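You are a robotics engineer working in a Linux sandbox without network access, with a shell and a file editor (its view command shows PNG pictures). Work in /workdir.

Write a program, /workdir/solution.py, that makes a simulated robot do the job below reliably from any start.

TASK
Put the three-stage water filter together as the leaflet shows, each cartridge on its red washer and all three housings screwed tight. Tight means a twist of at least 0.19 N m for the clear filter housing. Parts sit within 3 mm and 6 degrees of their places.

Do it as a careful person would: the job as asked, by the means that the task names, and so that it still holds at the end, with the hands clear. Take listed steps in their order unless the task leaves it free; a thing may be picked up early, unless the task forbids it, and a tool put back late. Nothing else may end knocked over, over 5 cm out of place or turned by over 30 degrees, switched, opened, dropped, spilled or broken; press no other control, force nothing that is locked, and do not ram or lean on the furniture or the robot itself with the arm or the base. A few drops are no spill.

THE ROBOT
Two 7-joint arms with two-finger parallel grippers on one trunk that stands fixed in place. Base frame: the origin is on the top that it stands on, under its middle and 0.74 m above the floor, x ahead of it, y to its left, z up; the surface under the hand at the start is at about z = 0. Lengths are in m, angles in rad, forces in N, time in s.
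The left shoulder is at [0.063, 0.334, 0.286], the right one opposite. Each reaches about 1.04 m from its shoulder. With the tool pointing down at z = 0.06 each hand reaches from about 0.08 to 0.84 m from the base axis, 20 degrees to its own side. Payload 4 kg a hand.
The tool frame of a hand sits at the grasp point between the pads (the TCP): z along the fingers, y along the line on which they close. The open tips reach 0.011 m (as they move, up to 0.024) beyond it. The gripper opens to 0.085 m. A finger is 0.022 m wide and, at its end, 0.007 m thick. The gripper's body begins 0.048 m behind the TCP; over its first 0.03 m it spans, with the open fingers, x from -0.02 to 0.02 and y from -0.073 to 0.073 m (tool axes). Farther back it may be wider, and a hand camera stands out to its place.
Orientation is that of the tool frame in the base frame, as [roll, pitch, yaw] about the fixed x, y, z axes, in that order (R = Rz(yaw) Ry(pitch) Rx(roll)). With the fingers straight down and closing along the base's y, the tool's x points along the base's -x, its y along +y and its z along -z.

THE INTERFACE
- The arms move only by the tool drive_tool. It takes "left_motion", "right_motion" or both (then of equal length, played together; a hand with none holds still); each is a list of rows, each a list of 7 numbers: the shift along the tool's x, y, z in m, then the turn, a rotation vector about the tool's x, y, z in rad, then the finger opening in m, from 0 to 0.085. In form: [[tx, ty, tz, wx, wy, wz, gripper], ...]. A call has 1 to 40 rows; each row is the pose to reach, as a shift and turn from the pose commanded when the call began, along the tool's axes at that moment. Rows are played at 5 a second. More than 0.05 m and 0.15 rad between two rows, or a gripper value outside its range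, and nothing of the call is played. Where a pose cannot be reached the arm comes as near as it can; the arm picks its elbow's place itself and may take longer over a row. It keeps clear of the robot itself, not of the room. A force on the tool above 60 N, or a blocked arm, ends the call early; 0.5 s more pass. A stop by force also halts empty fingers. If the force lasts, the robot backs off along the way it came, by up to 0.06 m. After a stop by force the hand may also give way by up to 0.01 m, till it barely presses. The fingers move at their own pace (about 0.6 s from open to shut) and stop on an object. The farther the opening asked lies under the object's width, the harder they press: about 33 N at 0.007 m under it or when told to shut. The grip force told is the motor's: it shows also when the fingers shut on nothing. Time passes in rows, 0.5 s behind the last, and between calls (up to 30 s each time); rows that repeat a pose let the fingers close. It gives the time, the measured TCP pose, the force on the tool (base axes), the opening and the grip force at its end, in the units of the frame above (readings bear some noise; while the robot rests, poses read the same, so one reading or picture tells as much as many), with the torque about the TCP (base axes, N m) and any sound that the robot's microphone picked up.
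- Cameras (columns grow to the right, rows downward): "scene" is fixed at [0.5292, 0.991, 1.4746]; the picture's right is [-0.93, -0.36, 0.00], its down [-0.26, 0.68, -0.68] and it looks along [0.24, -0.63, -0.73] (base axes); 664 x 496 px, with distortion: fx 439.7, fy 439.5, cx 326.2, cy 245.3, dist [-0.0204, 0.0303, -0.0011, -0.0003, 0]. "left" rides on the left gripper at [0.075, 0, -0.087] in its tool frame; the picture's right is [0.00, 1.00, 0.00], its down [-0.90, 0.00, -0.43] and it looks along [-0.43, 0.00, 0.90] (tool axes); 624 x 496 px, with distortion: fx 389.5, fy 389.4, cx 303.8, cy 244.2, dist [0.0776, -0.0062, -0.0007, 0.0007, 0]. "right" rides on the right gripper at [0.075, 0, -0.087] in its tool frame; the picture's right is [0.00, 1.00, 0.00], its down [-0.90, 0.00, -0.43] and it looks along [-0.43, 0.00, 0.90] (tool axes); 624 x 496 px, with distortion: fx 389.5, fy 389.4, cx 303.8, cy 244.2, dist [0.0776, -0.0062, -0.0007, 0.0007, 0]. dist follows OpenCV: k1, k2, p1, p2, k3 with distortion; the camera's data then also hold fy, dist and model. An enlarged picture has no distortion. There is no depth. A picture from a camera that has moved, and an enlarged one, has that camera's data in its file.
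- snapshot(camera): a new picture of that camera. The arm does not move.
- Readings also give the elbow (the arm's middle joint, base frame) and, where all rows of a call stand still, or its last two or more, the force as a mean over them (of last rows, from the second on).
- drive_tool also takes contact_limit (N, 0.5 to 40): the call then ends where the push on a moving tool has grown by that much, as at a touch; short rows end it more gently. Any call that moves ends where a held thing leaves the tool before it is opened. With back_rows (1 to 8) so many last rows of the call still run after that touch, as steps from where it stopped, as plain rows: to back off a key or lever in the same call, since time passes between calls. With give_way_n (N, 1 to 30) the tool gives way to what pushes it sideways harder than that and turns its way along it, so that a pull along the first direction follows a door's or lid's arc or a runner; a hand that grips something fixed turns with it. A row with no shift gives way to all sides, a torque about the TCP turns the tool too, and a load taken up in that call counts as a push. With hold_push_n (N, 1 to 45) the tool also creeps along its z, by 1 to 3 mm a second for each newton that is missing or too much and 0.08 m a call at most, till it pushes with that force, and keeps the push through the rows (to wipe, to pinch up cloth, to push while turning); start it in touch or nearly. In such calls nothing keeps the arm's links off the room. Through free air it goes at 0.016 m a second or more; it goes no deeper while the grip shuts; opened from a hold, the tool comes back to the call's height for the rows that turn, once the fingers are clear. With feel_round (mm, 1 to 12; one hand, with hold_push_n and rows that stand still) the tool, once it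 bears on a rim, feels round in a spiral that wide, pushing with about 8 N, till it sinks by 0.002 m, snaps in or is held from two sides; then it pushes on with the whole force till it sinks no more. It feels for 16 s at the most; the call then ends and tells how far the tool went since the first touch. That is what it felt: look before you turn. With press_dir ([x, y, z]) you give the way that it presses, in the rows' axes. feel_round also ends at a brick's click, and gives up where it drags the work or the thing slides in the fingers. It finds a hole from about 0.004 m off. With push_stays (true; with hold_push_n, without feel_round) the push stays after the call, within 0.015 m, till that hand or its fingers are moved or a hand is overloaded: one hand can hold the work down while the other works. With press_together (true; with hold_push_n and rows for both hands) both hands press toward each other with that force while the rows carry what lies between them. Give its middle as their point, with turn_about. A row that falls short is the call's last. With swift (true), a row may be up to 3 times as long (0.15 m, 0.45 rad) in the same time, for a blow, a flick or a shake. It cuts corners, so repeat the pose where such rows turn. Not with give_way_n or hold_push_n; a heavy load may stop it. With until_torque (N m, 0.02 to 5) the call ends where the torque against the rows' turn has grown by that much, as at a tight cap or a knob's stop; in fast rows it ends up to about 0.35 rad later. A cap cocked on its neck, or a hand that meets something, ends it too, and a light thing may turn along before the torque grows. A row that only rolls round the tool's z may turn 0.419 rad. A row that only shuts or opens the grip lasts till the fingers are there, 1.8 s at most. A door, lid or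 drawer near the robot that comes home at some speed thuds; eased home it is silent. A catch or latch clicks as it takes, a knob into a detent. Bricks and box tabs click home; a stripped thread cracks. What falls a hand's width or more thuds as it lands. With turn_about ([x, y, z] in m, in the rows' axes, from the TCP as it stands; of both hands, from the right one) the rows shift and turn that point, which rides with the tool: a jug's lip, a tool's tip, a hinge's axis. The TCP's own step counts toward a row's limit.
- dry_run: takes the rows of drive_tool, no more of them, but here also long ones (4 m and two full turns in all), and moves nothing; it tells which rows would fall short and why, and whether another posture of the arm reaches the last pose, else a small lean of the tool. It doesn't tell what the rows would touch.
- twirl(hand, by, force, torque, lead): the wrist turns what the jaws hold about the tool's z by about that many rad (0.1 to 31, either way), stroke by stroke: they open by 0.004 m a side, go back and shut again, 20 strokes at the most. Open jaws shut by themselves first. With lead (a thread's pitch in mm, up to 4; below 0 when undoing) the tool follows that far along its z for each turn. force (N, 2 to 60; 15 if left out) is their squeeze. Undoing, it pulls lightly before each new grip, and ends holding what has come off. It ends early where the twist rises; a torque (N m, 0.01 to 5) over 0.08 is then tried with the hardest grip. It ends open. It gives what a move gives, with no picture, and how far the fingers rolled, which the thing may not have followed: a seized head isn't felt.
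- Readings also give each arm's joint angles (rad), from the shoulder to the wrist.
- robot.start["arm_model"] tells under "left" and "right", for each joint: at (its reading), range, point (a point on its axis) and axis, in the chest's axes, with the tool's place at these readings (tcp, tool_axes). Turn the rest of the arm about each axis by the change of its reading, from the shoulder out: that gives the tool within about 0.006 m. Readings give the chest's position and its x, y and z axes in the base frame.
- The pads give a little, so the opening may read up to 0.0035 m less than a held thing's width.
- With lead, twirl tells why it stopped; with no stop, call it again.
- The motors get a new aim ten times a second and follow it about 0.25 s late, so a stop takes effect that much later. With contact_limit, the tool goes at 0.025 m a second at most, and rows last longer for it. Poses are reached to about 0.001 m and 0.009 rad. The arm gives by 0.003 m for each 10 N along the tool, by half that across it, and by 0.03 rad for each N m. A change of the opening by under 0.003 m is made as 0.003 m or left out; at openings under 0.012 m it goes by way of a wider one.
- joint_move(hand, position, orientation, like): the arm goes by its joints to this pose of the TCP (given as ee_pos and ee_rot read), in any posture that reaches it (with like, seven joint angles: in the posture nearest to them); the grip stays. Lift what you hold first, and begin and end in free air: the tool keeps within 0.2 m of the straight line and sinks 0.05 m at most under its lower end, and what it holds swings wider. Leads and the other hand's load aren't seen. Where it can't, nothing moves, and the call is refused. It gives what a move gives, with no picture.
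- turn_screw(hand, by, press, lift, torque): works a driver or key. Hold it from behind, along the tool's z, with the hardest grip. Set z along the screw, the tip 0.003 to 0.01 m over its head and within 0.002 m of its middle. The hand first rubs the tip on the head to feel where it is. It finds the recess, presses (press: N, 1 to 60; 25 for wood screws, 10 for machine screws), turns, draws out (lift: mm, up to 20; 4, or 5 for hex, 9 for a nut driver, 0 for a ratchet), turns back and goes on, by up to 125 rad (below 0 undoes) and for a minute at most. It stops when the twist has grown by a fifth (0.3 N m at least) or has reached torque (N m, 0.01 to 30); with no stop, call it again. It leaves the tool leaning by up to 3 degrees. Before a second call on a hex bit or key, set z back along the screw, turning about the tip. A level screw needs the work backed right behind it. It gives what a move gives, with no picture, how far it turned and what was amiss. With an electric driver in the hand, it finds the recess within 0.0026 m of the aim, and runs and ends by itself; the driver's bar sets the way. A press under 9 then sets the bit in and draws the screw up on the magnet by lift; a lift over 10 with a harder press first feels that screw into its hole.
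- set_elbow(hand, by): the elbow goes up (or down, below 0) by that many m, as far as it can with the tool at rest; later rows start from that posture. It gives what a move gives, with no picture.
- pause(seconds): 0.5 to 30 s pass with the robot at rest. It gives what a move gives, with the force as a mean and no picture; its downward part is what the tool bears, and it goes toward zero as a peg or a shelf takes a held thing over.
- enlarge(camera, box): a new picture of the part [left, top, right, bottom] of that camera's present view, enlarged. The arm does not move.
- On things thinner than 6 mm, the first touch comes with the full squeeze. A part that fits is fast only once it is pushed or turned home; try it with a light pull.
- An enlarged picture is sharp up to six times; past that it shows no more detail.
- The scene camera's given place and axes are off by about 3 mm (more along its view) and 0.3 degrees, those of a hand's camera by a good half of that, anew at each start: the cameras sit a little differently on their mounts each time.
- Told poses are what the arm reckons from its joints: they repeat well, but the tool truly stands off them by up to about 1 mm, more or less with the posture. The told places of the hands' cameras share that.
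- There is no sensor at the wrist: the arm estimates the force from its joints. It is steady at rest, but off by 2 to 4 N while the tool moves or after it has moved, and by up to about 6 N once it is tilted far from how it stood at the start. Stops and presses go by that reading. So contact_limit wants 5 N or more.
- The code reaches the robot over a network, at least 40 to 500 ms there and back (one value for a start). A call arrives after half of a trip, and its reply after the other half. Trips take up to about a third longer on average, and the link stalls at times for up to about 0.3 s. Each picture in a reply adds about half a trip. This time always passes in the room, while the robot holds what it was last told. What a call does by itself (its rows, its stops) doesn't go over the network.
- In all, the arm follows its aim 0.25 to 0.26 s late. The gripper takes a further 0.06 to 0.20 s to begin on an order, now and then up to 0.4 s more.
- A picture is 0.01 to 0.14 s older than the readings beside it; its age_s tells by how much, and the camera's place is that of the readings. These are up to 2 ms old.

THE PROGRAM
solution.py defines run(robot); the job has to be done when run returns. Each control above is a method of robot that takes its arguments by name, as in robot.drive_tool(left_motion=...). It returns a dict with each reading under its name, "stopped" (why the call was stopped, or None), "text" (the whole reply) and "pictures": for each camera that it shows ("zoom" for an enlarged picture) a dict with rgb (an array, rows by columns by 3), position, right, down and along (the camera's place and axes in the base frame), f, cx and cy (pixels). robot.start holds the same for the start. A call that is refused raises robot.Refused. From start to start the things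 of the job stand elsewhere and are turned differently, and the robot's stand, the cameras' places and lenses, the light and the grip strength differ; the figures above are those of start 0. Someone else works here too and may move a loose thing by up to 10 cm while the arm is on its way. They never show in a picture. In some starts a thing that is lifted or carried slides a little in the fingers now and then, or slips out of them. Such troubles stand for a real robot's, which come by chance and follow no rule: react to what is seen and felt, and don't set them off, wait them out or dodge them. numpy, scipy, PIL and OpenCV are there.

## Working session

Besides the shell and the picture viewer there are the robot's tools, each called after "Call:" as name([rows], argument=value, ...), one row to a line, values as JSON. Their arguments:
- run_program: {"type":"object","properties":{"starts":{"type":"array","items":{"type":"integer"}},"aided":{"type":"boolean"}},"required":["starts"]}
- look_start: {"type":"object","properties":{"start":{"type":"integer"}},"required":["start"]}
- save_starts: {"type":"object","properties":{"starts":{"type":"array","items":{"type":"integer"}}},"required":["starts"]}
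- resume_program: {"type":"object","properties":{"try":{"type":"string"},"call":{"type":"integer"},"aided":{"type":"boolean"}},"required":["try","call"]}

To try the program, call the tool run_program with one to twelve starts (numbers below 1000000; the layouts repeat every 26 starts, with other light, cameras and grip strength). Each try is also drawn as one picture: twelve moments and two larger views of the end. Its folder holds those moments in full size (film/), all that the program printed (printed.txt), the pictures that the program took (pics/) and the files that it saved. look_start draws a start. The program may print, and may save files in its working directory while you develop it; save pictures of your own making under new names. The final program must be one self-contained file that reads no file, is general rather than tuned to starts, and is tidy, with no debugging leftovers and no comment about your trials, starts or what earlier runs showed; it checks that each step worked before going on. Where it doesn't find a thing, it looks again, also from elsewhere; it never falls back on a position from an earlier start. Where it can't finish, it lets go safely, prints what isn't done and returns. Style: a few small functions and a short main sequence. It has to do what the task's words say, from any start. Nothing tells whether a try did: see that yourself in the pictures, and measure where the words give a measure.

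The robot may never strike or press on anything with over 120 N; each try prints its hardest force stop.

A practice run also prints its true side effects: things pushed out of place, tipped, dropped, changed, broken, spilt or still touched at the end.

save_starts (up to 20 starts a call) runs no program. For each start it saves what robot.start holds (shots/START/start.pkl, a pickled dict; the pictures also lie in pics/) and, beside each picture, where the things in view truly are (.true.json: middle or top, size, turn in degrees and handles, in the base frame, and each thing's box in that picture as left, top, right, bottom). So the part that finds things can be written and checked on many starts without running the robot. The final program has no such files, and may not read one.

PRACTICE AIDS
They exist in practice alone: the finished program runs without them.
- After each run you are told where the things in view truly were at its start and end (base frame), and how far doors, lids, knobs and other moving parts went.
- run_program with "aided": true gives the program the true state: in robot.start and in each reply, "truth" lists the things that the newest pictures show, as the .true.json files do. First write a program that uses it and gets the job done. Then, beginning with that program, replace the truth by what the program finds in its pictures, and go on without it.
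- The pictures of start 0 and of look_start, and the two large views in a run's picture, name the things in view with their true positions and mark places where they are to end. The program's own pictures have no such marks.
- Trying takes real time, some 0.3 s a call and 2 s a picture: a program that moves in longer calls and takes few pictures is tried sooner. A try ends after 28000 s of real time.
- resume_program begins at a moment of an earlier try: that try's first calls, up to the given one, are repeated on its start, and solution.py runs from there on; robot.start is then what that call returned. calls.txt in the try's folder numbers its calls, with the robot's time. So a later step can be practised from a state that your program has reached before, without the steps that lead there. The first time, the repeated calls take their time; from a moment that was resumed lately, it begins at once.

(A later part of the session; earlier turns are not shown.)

Call:
run_program(starts=[191,192,193,194,195,196,197,198,199,200,202,203], aided=false)

```text
start 191: the program ran to its end; ended at 715 s after 402 calls; force stops 0; side effects: none; picture: runs/042_start191/film.png
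truly, at the start (base frame, m): water filter base middle [0.241, -0.194, 0.106], turned -105.0 degrees; red sealing washer middle [0.175, 0.187, 0.016], turned -90.0 degrees; red sealing washer middle [0.176, 0.117, 0.016], turned -90.0 degrees; red sealing washer middle [0.176, 0.047, 0.016], turned -90.0 degrees; white sediment cartridge middle [0.269, 0.118, 0.054], turned -90.0 degrees; black carbon cartridge middle [0.269, 0.048, 0.054], turned -90.0 degrees; orange resin cartridge middle [0.268, 0.188, 0.054], turned -90.0 degrees; clear filter housing middle [0.156, -0.447, 0.065], turned -93.0 degrees; clear filter housing middle [0.243, -0.513, 0.065], turned -93.0 degrees; clear filter housing middle [0.15, -0.571, 0.065], turned -93.0 degrees; water filter leaflet middle [0.512, -0.307, 0.133], turned -94.0 degrees; rack crank middle [0.3, 0.39, 0.492], turned to 0.0 degrees (shut 0.0, open 1080.0); housing tray middle [0.198, -0.511, 0.007], turned -93.0 degrees; cartridge tray middle [0.224, 0.118, 0.01], turned -90.0 degrees
truly, at the end (base frame, m): water filter base middle [0.242, -0.194, 0.106], turned -105.0 degrees; red sealing washer middle [0.227, -0.251, 0.055], turned 118.0 degrees; red sealing washer middle [0.248, -0.169, 0.055], turned 135.0 degrees; red sealing washer middle [0.27, -0.088, 0.055], turned -120.0 degrees; white sediment cartridge middle [0.271, -0.088, 0.107], turned -165.0 degrees; black carbon cartridge middle [0.248, -0.169, 0.107], turned -133.0 degrees; orange resin cartridge middle [0.226, -0.253, 0.107], turned 31.0 degrees; clear filter housing middle [0.226, -0.252, 0.101], turned 12.0 degrees; clear filter housing middle [0.248, -0.17, 0.101], turned -17.0 degrees; clear filter housing middle [0.27, -0.088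, 0.101], turned 27.0 degrees; rack crank middle [0.3, 0.39, 0.492], turned to 0.0 degrees (shut 0.0, open 1080.0); cartridge tray middle [0.224, 0.118, 0.01], turned -90.0 degrees; water filter leaflet middle [0.512, -0.307, 0.133], turned -94.0 degrees
truly, parts that move: rack crank turns from 0 (shut) to 1080 (open) degrees: 0 at the start, 0 to 0 on the way, 0 at the end
The filter is assembled.

start 192: the program ran to its end; ended at 761 s after 407 calls; force stops 0; side effects: none; picture: runs/042_start192/film.png
truly, at the start (base frame, m): water filter base middle [0.19, -0.19, 0.106], turned -90.0 degrees; red sealing washer middle [0.154, 0.172, 0.016], turned -91.0 degrees; red sealing washer middle [0.153, 0.102, 0.016], turned -91.0 degrees; red sealing washer middle [0.151, 0.032, 0.016], turned -91.0 degrees; white sediment cartridge middle [0.245, 0.1, 0.054], turned -91.0 degrees; black carbon cartridge middle [0.244, 0.03, 0.054], turned -91.0 degrees; orange resin cartridge middle [0.247, 0.17, 0.054], turned -91.0 degrees; clear filter housing middle [0.203, -0.452, 0.065], turned -109.0 degrees; clear filter housing middle [0.268, -0.54, 0.065], turned -109.0 degrees; clear filter housing middle [0.163, -0.57, 0.065], turned -109.0 degrees; water filter leaflet middle [0.518, -0.193, 0.133], turned -82.0 degrees; housing tray middle [0.226, -0.525, 0.007], turned -109.0 degrees
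truly, at the end (base frame, m): water filter base middle [0.191, -0.19, 0.106], turned -90.0 degrees; red sealing washer middle [0.191, -0.249, 0.055], turned 87.0 degrees; red sealing washer middle [0.191, -0.165, 0.055], turned -167.0 degrees; red sealing washer middle [0.191, -0.081, 0.055], turned -167.0 degrees; white sediment cartridge middle [0.192, -0.081, 0.107], turned -92.0 degrees; black carbon cartridge middle [0.191, -0.165, 0.107], turned -167.0 degrees; orange resin cartridge middle [0.192, -0.25, 0.107], turned 43.0 degrees; clear filter housing middle [0.191, -0.25, 0.101], turned -50.0 degrees; clear filter housing middle [0.191, -0.165, 0.101], turned -18.0 degrees; clear filter housing middle [0.191, -0.08, 0.101], turned 10.0 degrees; cartridge tray middle [0.2, 0.101, 0.01], turned -91.0 degrees; housing tray middle [0.226, -0.525, 0.007], turned -109.0 degrees; water filter leaflet middle [0.518, -0.193, 0.133], turned -82.0 degrees
The filter is assembled.

start 193: the program ran to its end; ended at 759 s after 447 calls; force stops 0; side effects: none; picture: runs/042_start193/film.png
truly, at the start (base frame, m): water filter base middle [0.208, -0.195, 0.106], turned -83.0 degrees; red sealing washer middle [0.174, 0.174, 0.016], turned -91.0 degrees; red sealing washer middle [0.173, 0.104, 0.016], turned -91.0 degrees; red sealing washer middle [0.172, 0.034, 0.016], turned -91.0 degrees; white sediment cartridge middle [0.266, 0.103, 0.054], turned -91.0 degrees; black carbon cartridge middle [0.265, 0.033, 0.054], turned -91.0 degrees; orange resin cartridge middle [0.267, 0.173, 0.054], turned -91.0 degrees; clear filter housing middle [0.135, -0.433, 0.065], turned -90.0 degrees; clear filter housing middle [0.225, -0.495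, 0.065], turned -90.0 degrees; clear filter housing middle [0.135, -0.557, 0.065], turned -90.0 degrees; water filter leaflet middle [0.459, -0.259, 0.133], turned -106.0 degrees; housing tray middle [0.18, -0.495, 0.007], turned -90.0 degrees; cartridge tray middle [0.221, 0.103, 0.01], turned -91.0 degrees
truly, at the end (base frame, m): water filter base middle [0.21, -0.194, 0.106], turned -84.0 degrees; red sealing washer middle [0.216, -0.254, 0.055], turned 148.0 degrees; red sealing washer middle [0.207, -0.169, 0.055], turned 134.0 degrees; red sealing washer middle [0.198, -0.084, 0.055], turned -90.0 degrees; white sediment cartridge middle [0.2, -0.084, 0.107], turned -148.0 degrees; black carbon cartridge middle [0.207, -0.169, 0.107], turned -106.0 degrees; orange resin cartridge middle [0.217, -0.254, 0.107], turned -136.0 degrees; clear filter housing middle [0.216, -0.254, 0.101], turned 31.0 degrees; clear filter housing middle [0.208, -0.169, 0.101], turned -3.0 degrees; clear filter housing middle [0.199, -0.084, 0.101], turned 40.0 degrees; cartridge tray middle [0.221, 0.103, 0.01], turned -91.0 degrees; water filter leaflet middle [0.459, -0.259, 0.133], turned -106.0 degrees; housing tray middle [0.18, -0.495, 0.007], turned -90.0 degrees
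truly, parts that move: rack crank turns from 0 (shut) to 1080 (open) degrees: 0 at the start, 0 to 0 on the way, 0 at the end
Trying again: the right hand was stopped (stopped in row 5 (right hand): the held thing left the tool; the commanded pose is now the measured one).
The filter is assembled.

start 194: the program ran to its end; ended at 583 s after 374 calls; force stops 0; side effects: none; picture: runs/042_start194/film.png
truly, at the start (base frame, m): water filter base middle [0.372, -0.018, 0.106], turned 90.0 degrees; red sealing washer middle [0.468, -0.385, 0.016], turned 90.0 degrees; red sealing washer middle [0.468, -0.315, 0.016], turned 90.0 degrees; red sealing washer middle [0.468, -0.245, 0.016], turned 90.0 degrees; white sediment cartridge middle [0.375, -0.315, 0.054], turned 90.0 degrees; black carbon cartridge middle [0.375, -0.245, 0.054], turned 90.0 degrees; orange resin cartridge middle [0.375, -0.385, 0.054], turned 90.0 degrees; clear filter housing middle [0.465, 0.233, 0.065], turned 90.0 degrees; clear filter housing middle [0.375, 0.295, 0.065], turned 90.0 degrees; clear filter housing middle [0.465, 0.357, 0.065], turned 90.0 degrees; rack crank middle [0.3, -0.59, 0.492], turned to 0.0 degrees (shut 0.0, open 1080.0); cartridge tray middle [0.42, -0.315, 0.01], turned 90.0 degrees; housing tray middle [0.42, 0.295, 0.007], turned 90.0 degrees; water filter leaflet middle [0.177, 0.019, 0.133], turned 93.0 degrees
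truly, at the end (base frame, m): water filter base middle [0.372, -0.017, 0.106], turned 89.0 degrees; red sealing washer middle [0.372, -0.042, 0.055], turned 136.0 degrees; red sealing washer middle [0.371, -0.127, 0.055], turned 105.0 degrees; white sediment cartridge middle [0.372, -0.127, 0.107], turned 180.0 degrees; black carbon cartridge middle [0.371, -0.042, 0.107], turned 104.0 degrees; orange resin cartridge middle [0.373, 0.042, 0.107], turned 45.0 degrees; clear filter housing middle [0.373, 0.043, 0.101], turned 60.0 degrees; clear filter housing middle [0.372, -0.042, 0.101], turned 30.0 degrees; clear filter housing middle [0.371, -0.127, 0.101], turned 14.0 degrees; water filter leaflet middle [0.177, 0.019, 0.133], turned 93.0 degrees; cartridge tray middle [0.42, -0.315, 0.01], turned 90.0 degrees
truly, parts that move: rack crank turns from 0 (shut) to 1080 (open) degrees: 0 at the start, 0 to 0 on the way, 0 at the end
The filter is assembled.

start 195: the program ran to its end; ended at 794 s after 398 calls; force stops 0; side effects: none; picture: runs/042_start195/film.png
truly, at the start (base frame, m): water filter base middle [0.204, -0.182, 0.106], turned -86.0 degrees; clear filter housing middle [0.159, -0.447, 0.065], turned -86.0 degrees; clear filter housing middle [0.253, -0.503, 0.065], turned -86.0 degrees; clear filter housing middle [0.167, -0.571, 0.065], turned -86.0 degrees; water filter leaflet middle [0.514, -0.088, 0.133], turned -81.0 degrees; housing tray middle [0.208, -0.506, 0.007], turned -86.0 degrees; rack crank middle [0.3, 0.39, 0.492], turned to 0.0 degrees (shut 0.0, open 1080.0)
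truly, at the end (base frame, m): water filter base middle [0.204, -0.182, 0.106], turned -86.0 degrees; red sealing washer middle [0.208, -0.242, 0.055], turned 88.0 degrees; red sealing washer middle [0.202, -0.157, 0.055], turned 164.0 degrees; white sediment cartridge middle [0.197, -0.072, 0.107], turned -90.0 degrees; black carbon cartridge middle [0.203, -0.157, 0.107], turned 15.0 degrees; orange resin cartridge middle [0.208, -0.242, 0.107], turned 31.0 degrees; clear filter housing middle [0.207, -0.242, 0.101], turned 34.0 degrees; clear filter housing middle [0.202, -0.157, 0.101], turned 4.0 degrees; clear filter housing middle [0.197, -0.072, 0.101], turned 34.0 degrees; rack crank middle [0.3, 0.39, 0.492], turned to 0.0 degrees (shut 0.0, open 1080.0); cartridge tray middle [0.18, 0.115, 0.01], turned -90.0 degrees; water filter leaflet middle [0.514, -0.088, 0.133], turned -81.0 degrees
truly, parts that move: rack crank turns from 0 (shut) to 1080 (open) degrees: 0 at the start, 0 to 0 on the way, 0 at the end
The filter is assembled.

start 196: the program ran to its end; ended at 881 s after 497 calls; force stops 0; side effects: none; picture: runs/042_start196/film.png
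truly, at the start (base frame, m): water filter base middle [0.213, -0.194, 0.106], turned -81.0 degrees; red sealing washer middle [0.132, 0.185, 0.016], turned -90.0 degrees; red sealing washer middle [0.132, 0.045, 0.016], turned -90.0 degrees; white sediment cartridge middle [0.225, 0.115, 0.054], turned -90.0 degrees; black carbon cartridge middle [0.225, 0.045, 0.054], turned -90.0 degrees; orange resin cartridge middle [0.225, 0.185, 0.054], turned -90.0 degrees; clear filter housing middle [0.135, -0.433, 0.065], turned -90.0 degrees; clear filter housing middle [0.225, -0.495, 0.065], turned -90.0 degrees; clear filter housing middle [0.135, -0.557, 0.065], turned -90.0 degrees; water filter leaflet middle [0.523, -0.172, 0.133], turned -92.0 degrees; housing tray middle [0.18, -0.495, 0.007], turned -90.0 degrees; rack crank middle [0.3, 0.39, 0.492], turned to 0.0 degrees (shut 0.0, open 1080.0)
truly, at the end (base frame, m): water filter base middle [0.214, -0.194, 0.106], turned -82.0 degrees; red sealing washer middle [0.222, -0.253, 0.055], turned -16.0 degrees; red sealing washer middle [0.211, -0.169, 0.055], turned -32.0 degrees; red sealing washer middle [0.198, -0.085, 0.055], turned -45.0 degrees; white sediment cartridge middle [0.199, -0.085, 0.107], turned -90.0 degrees; black carbon cartridge middle [0.211, -0.168, 0.107], turned -116.0 degrees; orange resin cartridge middle [0.222, -0.254, 0.107], turned 34.0 degrees; clear filter housing middle [0.223, -0.253, 0.101], turned 34.0 degrees; clear filter housing middle [0.211, -0.169, 0.101], turned -1.0 degrees; clear filter housing middle [0.198, -0.085, 0.101], turned 40.0 degrees; cartridge tray middle [0.18, 0.115, 0.01], turned -90.0 degrees; water filter leaflet middle [0.523, -0.172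, 0.133], turned -92.0 degrees; housing tray middle [0.18, -0.495, 0.007], turned -90.0 degrees
truly, parts that move: rack crank turns from 0 (shut) to 1080 (open) degrees: 0 at the start, 0 to 0 on the way, 0 at the end
Trying again: the left hand was stopped (stopped in row 4 (left hand): the held thing left the tool; the commanded pose is now the measured one).
Trying again: the right hand was stopped (stopped in row 4 (right hand): the held thing left the tool; the commanded pose is now the measured one).
The filter is assembled.

start 197: the program ran to its end; ended at 745 s after 411 calls; force stops 0; side effects: none; picture: runs/042_start197/film.png
truly, at the start (base frame, m): water filter base middle [0.195, -0.202, 0.106], turned -88.0 degrees; red sealing washer middle [0.143, 0.19, 0.016], turned -90.0 degrees; red sealing washer middle [0.142, 0.05, 0.016], turned -90.0 degrees; white sediment cartridge middle [0.235, 0.12, 0.054], turned -90.0 degrees; black carbon cartridge middle [0.235, 0.05, 0.054], turned -90.0 degrees; orange resin cartridge middle [0.236, 0.19, 0.054], turned -90.0 degrees; clear filter housing middle [0.213, -0.45, 0.065], turned -112.0 degrees; clear filter housing middle [0.274, -0.541, 0.065], turned -112.0 degrees; clear filter housing middle [0.167, -0.565, 0.065], turned -112.0 degrees; water filter leaflet middle [0.524, -0.247, 0.133], turned -84.0 degrees; housing tray middle [0.232, -0.525, 0.007], turned -112.0 degrees
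truly, at the end (base frame, m): water filter base middle [0.196, -0.202, 0.106], turned -89.0 degrees; red sealing washer middle [0.198, -0.262, 0.055], turned 90.0 degrees; red sealing washer middle [0.196, -0.177, 0.055], turned 179.0 degrees; red sealing washer middle [0.194, -0.092, 0.055], turned -177.0 degrees; white sediment cartridge middle [0.194, -0.091, 0.107], turned -90.0 degrees; black carbon cartridge middle [0.196, -0.177, 0.107], turned -15.0 degrees; orange resin cartridge middle [0.198, -0.262, 0.107], turned 30.0 degrees; clear filter housing middle [0.197, -0.262, 0.101], turned -53.0 degrees; clear filter housing middle [0.195, -0.177, 0.101], turned -21.0 degrees; clear filter housing middle [0.193, -0.092, 0.101], turned 7.0 degrees; cartridge tray middle [0.19, 0.12, 0.01], turned -90.0 degrees; housing tray middle [0.232, -0.524, 0.007], turned -112.0 degrees; water filter leaflet middle [0.524, -0.247, 0.133], turned -84.0 degrees
truly, parts that move: rack crank turns from 0 (shut) to 1080 (open) degrees: 0 at the start, 0 to 0 on the way, 0 at the end
The filter is assembled.

start 198: the program ran to its end; ended at 682 s after 402 calls; force stops 0; side effects: none; picture: runs/042_start198/film.png
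truly, at the start (base frame, m): water filter base middle [0.206, -0.204, 0.106], turned -86.0 degrees; red sealing washer middle [0.157, 0.041, 0.016], turned -91.0 degrees; white sediment cartridge middle [0.251, 0.11, 0.054], turned -91.0 degrees; black carbon cartridge middle [0.25, 0.04, 0.054], turned -91.0 degrees; orange resin cartridge middle [0.251, 0.18, 0.054], turned -91.0 degrees; clear filter housing middle [0.172, -0.459, 0.065], turned -99.0 degrees; clear filter housing middle [0.251, -0.534, 0.065], turned -99.0 degrees; clear filter housing middle [0.153, -0.582, 0.065], turned -99.0 degrees; water filter leaflet middle [0.488, -0.153, 0.133], turned -91.0 degrees; housing tray middle [0.207, -0.527, 0.007], turned -99.0 degrees
truly, at the end (base frame, m): water filter base middle [0.206, -0.204, 0.106], turned -86.0 degrees; red sealing washer middle [0.21, -0.263, 0.055], turned 88.0 degrees; red sealing washer middle [0.204, -0.179, 0.055], turned 134.0 degrees; red sealing washer middle [0.199, -0.094, 0.055], turned -89.0 degrees; white sediment cartridge middle [0.199, -0.094, 0.107], turned -91.0 degrees; black carbon cartridge middle [0.204, -0.179, 0.107], turned -16.0 degrees; orange resin cartridge middle [0.21, -0.263, 0.107], turned 30.0 degrees; clear filter housing middle [0.21, -0.263, 0.101], turned -9.0 degrees; clear filter housing middle [0.205, -0.179, 0.101], turned -24.0 degrees; clear filter housing middle [0.2, -0.094, 0.101], turned 36.0 degrees; water filter leaflet middle [0.488, -0.153, 0.133], turned -91.0 degrees; cartridge tray middle [0.206, 0.111, 0.01], turned -91.0 degrees; housing tray middle [0.207, -0.527, 0.007], turned -99.0 degrees
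The filter is assembled.

start 199: the program ran to its end; ended at 665 s after 397 calls; force stops 0; side effects: none; picture: runs/042_start199/film.png
truly, at the start (base frame, m): red sealing washer middle [0.147, 0.19, 0.016], turned -91.0 degrees; clear filter housing middle [0.181, -0.548, 0.065], turned -89.0 degrees; water filter leaflet middle [0.506, -0.233, 0.133], turned -100.0 degrees; housing tray middle [0.225, -0.485, 0.007], turned -89.0 degrees
truly, at the end (base frame, m): water filter base middle [0.214, -0.192, 0.106], turned -97.0 degrees; red sealing washer middle [0.208, -0.251, 0.055], turned 90.0 degrees; red sealing washer middle [0.217, -0.167, 0.055], turned -137.0 degrees; red sealing washer middle [0.228, -0.082, 0.055], turned -150.0 degrees; white sediment cartridge middle [0.227, -0.083, 0.107], turned -106.0 degrees; black carbon cartridge middle [0.218, -0.167, 0.107], turned -76.0 degrees; orange resin cartridge middle [0.208, -0.252, 0.107], turned 14.0 degrees; clear filter housing middle [0.207, -0.252, 0.101], turned 15.0 degrees; clear filter housing middle [0.217, -0.167, 0.101], turned -14.0 degrees; clear filter housing middle [0.227, -0.083, 0.101], turned 33.0 degrees; rack crank middle [0.3, 0.39, 0.492], turned to 0.0 degrees (shut 0.0, open 1080.0); cartridge tray middle [0.194, 0.12, 0.01], turned -91.0 degrees; water filter leaflet middle [0.506, -0.233, 0.133], turned -100.0 degrees
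truly, parts that move: rack crank turns from 0 (shut) to 1080 (open) degrees: 0 at the start, 0 to 0 on the way, 0 at the end
The filter is assembled.

start 200: the program ran to its end; ended at 679 s after 403 calls; force stops 0; side effects: none; picture: runs/042_start200/film.png
truly, at the start (base frame, m): water filter base middle [0.212, 0.193, 0.106], turned -91.0 degrees; red sealing washer middle [0.18, 0.586, 0.016], turned -97.0 degrees; red sealing washer middle [0.171, 0.516, 0.016], turned -97.0 degrees; red sealing washer middle [0.162, 0.447, 0.016], turned -97.0 degrees; white sediment cartridge middle [0.263, 0.504, 0.054], turned -97.0 degrees; black carbon cartridge middle [0.254, 0.435, 0.054], turned -97.0 degrees; orange resin cartridge middle [0.272, 0.574, 0.054], turned -97.0 degrees; clear filter housing middle [0.147, -0.051, 0.065], turned -91.0 degrees; clear filter housing middle [0.235, -0.115, 0.065], turned -91.0 degrees; clear filter housing middle [0.144, -0.175, 0.065], turned -91.0 degrees; rack crank middle [0.3, 0.79, 0.492], turned to 0.0 degrees (shut 0.0, open 1080.0); water filter leaflet middle [0.498, 0.18, 0.133], turned -78.0 degrees; cartridge tray middle [0.218, 0.51, 0.01], turned -97.0 degrees; housing tray middle [0.19, -0.114, 0.007], turned -91.0 degrees
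truly, at the end (base frame, m): water filter base middle [0.213, 0.192, 0.106], turned -91.0 degrees; red sealing washer middle [0.212, 0.132, 0.055], turned -81.0 degrees; red sealing washer middle [0.214, 0.217, 0.055], turned 144.0 degrees; white sediment cartridge middle [0.215, 0.303, 0.107], turned -157.0 degrees; black carbon cartridge middle [0.214, 0.218, 0.107], turned -142.0 degrees; orange resin cartridge middle [0.213, 0.132, 0.107], turned 142.0 degrees; clear filter housing middle [0.212, 0.132, 0.101], turned -106.0 degrees; clear filter housing middle [0.213, 0.217, 0.101], turned 138.0 degrees; clear filter housing middle [0.214, 0.302, 0.101], turned 147.0 degrees; cartridge tray middle [0.218, 0.51, 0.01], turned -97.0 degrees; water filter leaflet middle [0.498, 0.18, 0.133], turned -78.0 degrees
truly, parts that move: rack crank turns from 0 (shut) to 1080 (open) degrees: 0 at the start, 0 to 0 on the way, 0 at the end
The filter is assembled.

start 202: the program ran to its end; ended at 712 s after 400 calls; force stops 0; side effects: none; picture: runs/042_start202/film.png
truly, at the start (base frame, m): water filter base middle [0.219, -0.209, 0.106], turned -90.0 degrees; red sealing washer middle [0.169, 0.046, 0.016], turned -88.0 degrees; white sediment cartridge middle [0.26, 0.12, 0.054], turned -88.0 degrees; black carbon cartridge middle [0.262, 0.05, 0.054], turned -88.0 degrees; orange resin cartridge middle [0.257, 0.19, 0.054], turned -88.0 degrees; clear filter housing middle [0.164, -0.44, 0.065], turned -96.0 degrees; clear filter housing middle [0.247, -0.511, 0.065], turned -96.0 degrees; clear filter housing middle [0.151, -0.563, 0.065], turned -96.0 degrees; housing tray middle [0.203, -0.506, 0.007], turned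 -96.0 degrees; rack crank middle [0.3, 0.39, 0.492], turned to 0.0 degrees (shut 0.0, open 1080.0); cartridge tray middle [0.215, 0.118, 0.01], turned -88.0 degrees
truly, at the end (base frame, m): water filter base middle [0.219, -0.209, 0.106], turned -91.0 degrees; red sealing washer middle [0.218, -0.268, 0.055], turned 92.0 degrees; red sealing washer middle [0.219, -0.184, 0.055], turned 152.0 degrees; red sealing washer middle [0.22, -0.098, 0.055], turned -103.0 degrees; white sediment cartridge middle [0.22, -0.099, 0.107], turned -88.0 degrees; black carbon cartridge middle [0.219, -0.184, 0.107], turned -88.0 degrees; orange resin cartridge middle [0.219, -0.269, 0.107], turned 17.0 degrees; clear filter housing middle [0.218, -0.269, 0.101], turned -7.0 degrees; clear filter housing middle [0.219, -0.184, 0.101], turned -20.0 degrees; clear filter housing middle [0.22, -0.099, 0.101], turned 24.0 degrees; water filter leaflet middle [0.518, -0.296, 0.133], turned -86.0 degrees; cartridge tray middle [0.215, 0.118, 0.01], turned -88.0 degrees
truly, parts that move: rack crank turns from 0 (shut) to 1080 (open) degrees: 0 at the start, 0 to 0 on the way, 0 at the end
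The filter is assembled.

start 203: the program ran to its end; ended at 656 s after 399 calls; force stops 0; side effects: none; picture: runs/042_start203/film.png
truly, at the start (base frame, m): water filter base middle [0.23, 0.217, 0.106], turned -102.0 degrees; red sealing washer middle [0.161, 0.591, 0.016], turned -91.0 degrees; red sealing washer middle [0.16, 0.521, 0.016], turned -91.0 degrees; red sealing washer middle [0.159, 0.451, 0.016], turned -91.0 degrees; white sediment cartridge middle [0.253, 0.519, 0.054], turned -91.0 degrees; black carbon cartridge middle [0.252, 0.449, 0.054], turned -91.0 degrees; orange resin cartridge middle [0.254, 0.589, 0.054], turned -91.0 degrees; clear filter housing middle [0.135, -0.033, 0.065], turned -90.0 degrees; clear filter housing middle [0.225, -0.095, 0.065], turned -90.0 degrees; clear filter housing middle [0.135, -0.157, 0.065], turned -90.0 degrees; rack crank middle [0.3, 0.79, 0.492], turned to 0.0 degrees (shut 0.0, open 1080.0); cartridge tray middle [0.208, 0.52, 0.01], turned -91.0 degrees; water filter leaflet middle [0.471, 0.274, 0.133], turned -102.0 degrees; housing tray middle [0.18, -0.095, 0.007], turned -90.0 degrees
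truly, at the end (base frame, m): water filter base middle [0.23, 0.217, 0.106], turned -102.0 degrees; red sealing washer middle [0.217, 0.158, 0.055], turned 151.0 degrees; red sealing washer middle [0.235, 0.241, 0.055], turned 133.0 degrees; red sealing washer middle [0.253, 0.325, 0.055], turned 165.0 degrees; white sediment cartridge middle [0.253, 0.325, 0.107], turned 179.0 degrees; black carbon cartridge middle [0.235, 0.241, 0.107], turned -150.0 degrees; orange resin cartridge middle [0.217, 0.158, 0.107], turned 149.0 degrees; clear filter housing middle [0.217, 0.158, 0.101], turned 15.0 degrees; clear filter housing middle [0.235, 0.241, 0.101], turned 61.0 degrees; clear filter housing middle [0.253, 0.325, 0.101], turned 121.0 degrees; water filter leaflet middle [0.471, 0.274, 0.133], turned -102.0 degrees; cartridge tray middle [0.208, 0.52, 0.01], turned -91.0 degrees
truly, parts that move: rack crank turns from 0 (shut) to 1080 (open) degrees: 0 at the start, 0 to 0 on the way, 0 at the end
The filter is assembled.
```

```bash
cd /workdir && cmp solution.py runs/042_start203/solution.py && cmp solution.py runs/041_start180/solution.py && echo "same file as tried"; grep -c "held thing left" runs/04[12]_start*/printed.txt | grep -v ":0"; cat runs/04[12]_start*/printed.txt | cut -c1-60 | sort | uniq -c; grep -n -i -E "start [0-9]|trial|debug|TODO|open\(|truth" solution.py
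```

```text
same file as tried
runs/041_start183/printed.txt:1
runs/041_start185/printed.txt:2
runs/042_start193/printed.txt:1
runs/042_start196/printed.txt:2
     24 The filter is assembled.
      1 Trying again: the housing does not go into its place.
      3 Trying again: the left hand was stopped (stopped in row 4 (l
      2 Trying again: the right hand was stopped (stopped in row 4 (
      1 Trying again: the right hand was stopped (stopped in row 5 (
```

View /workdir/runs/042_start196/film.png

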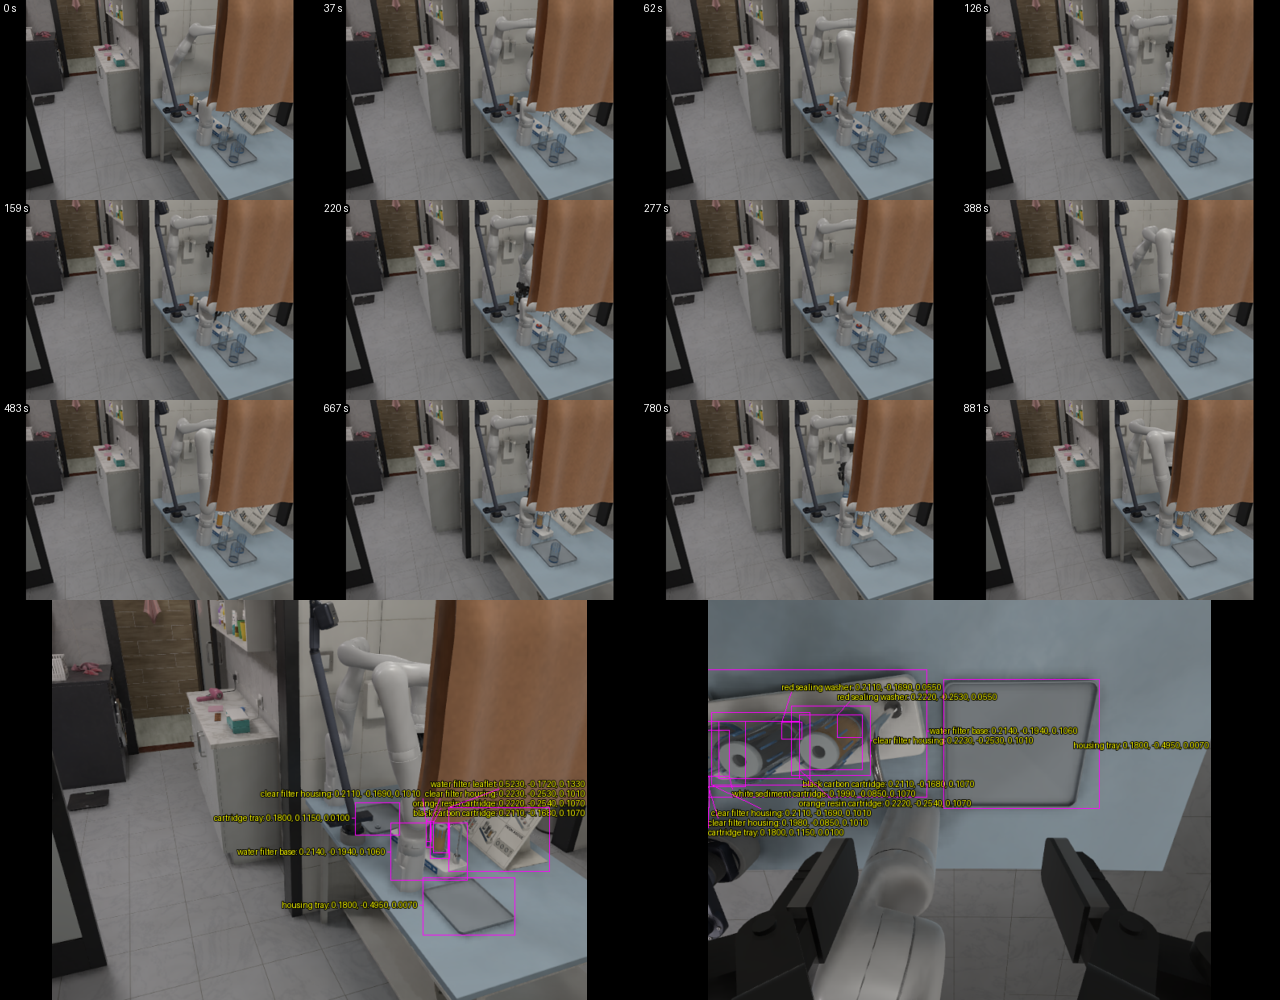

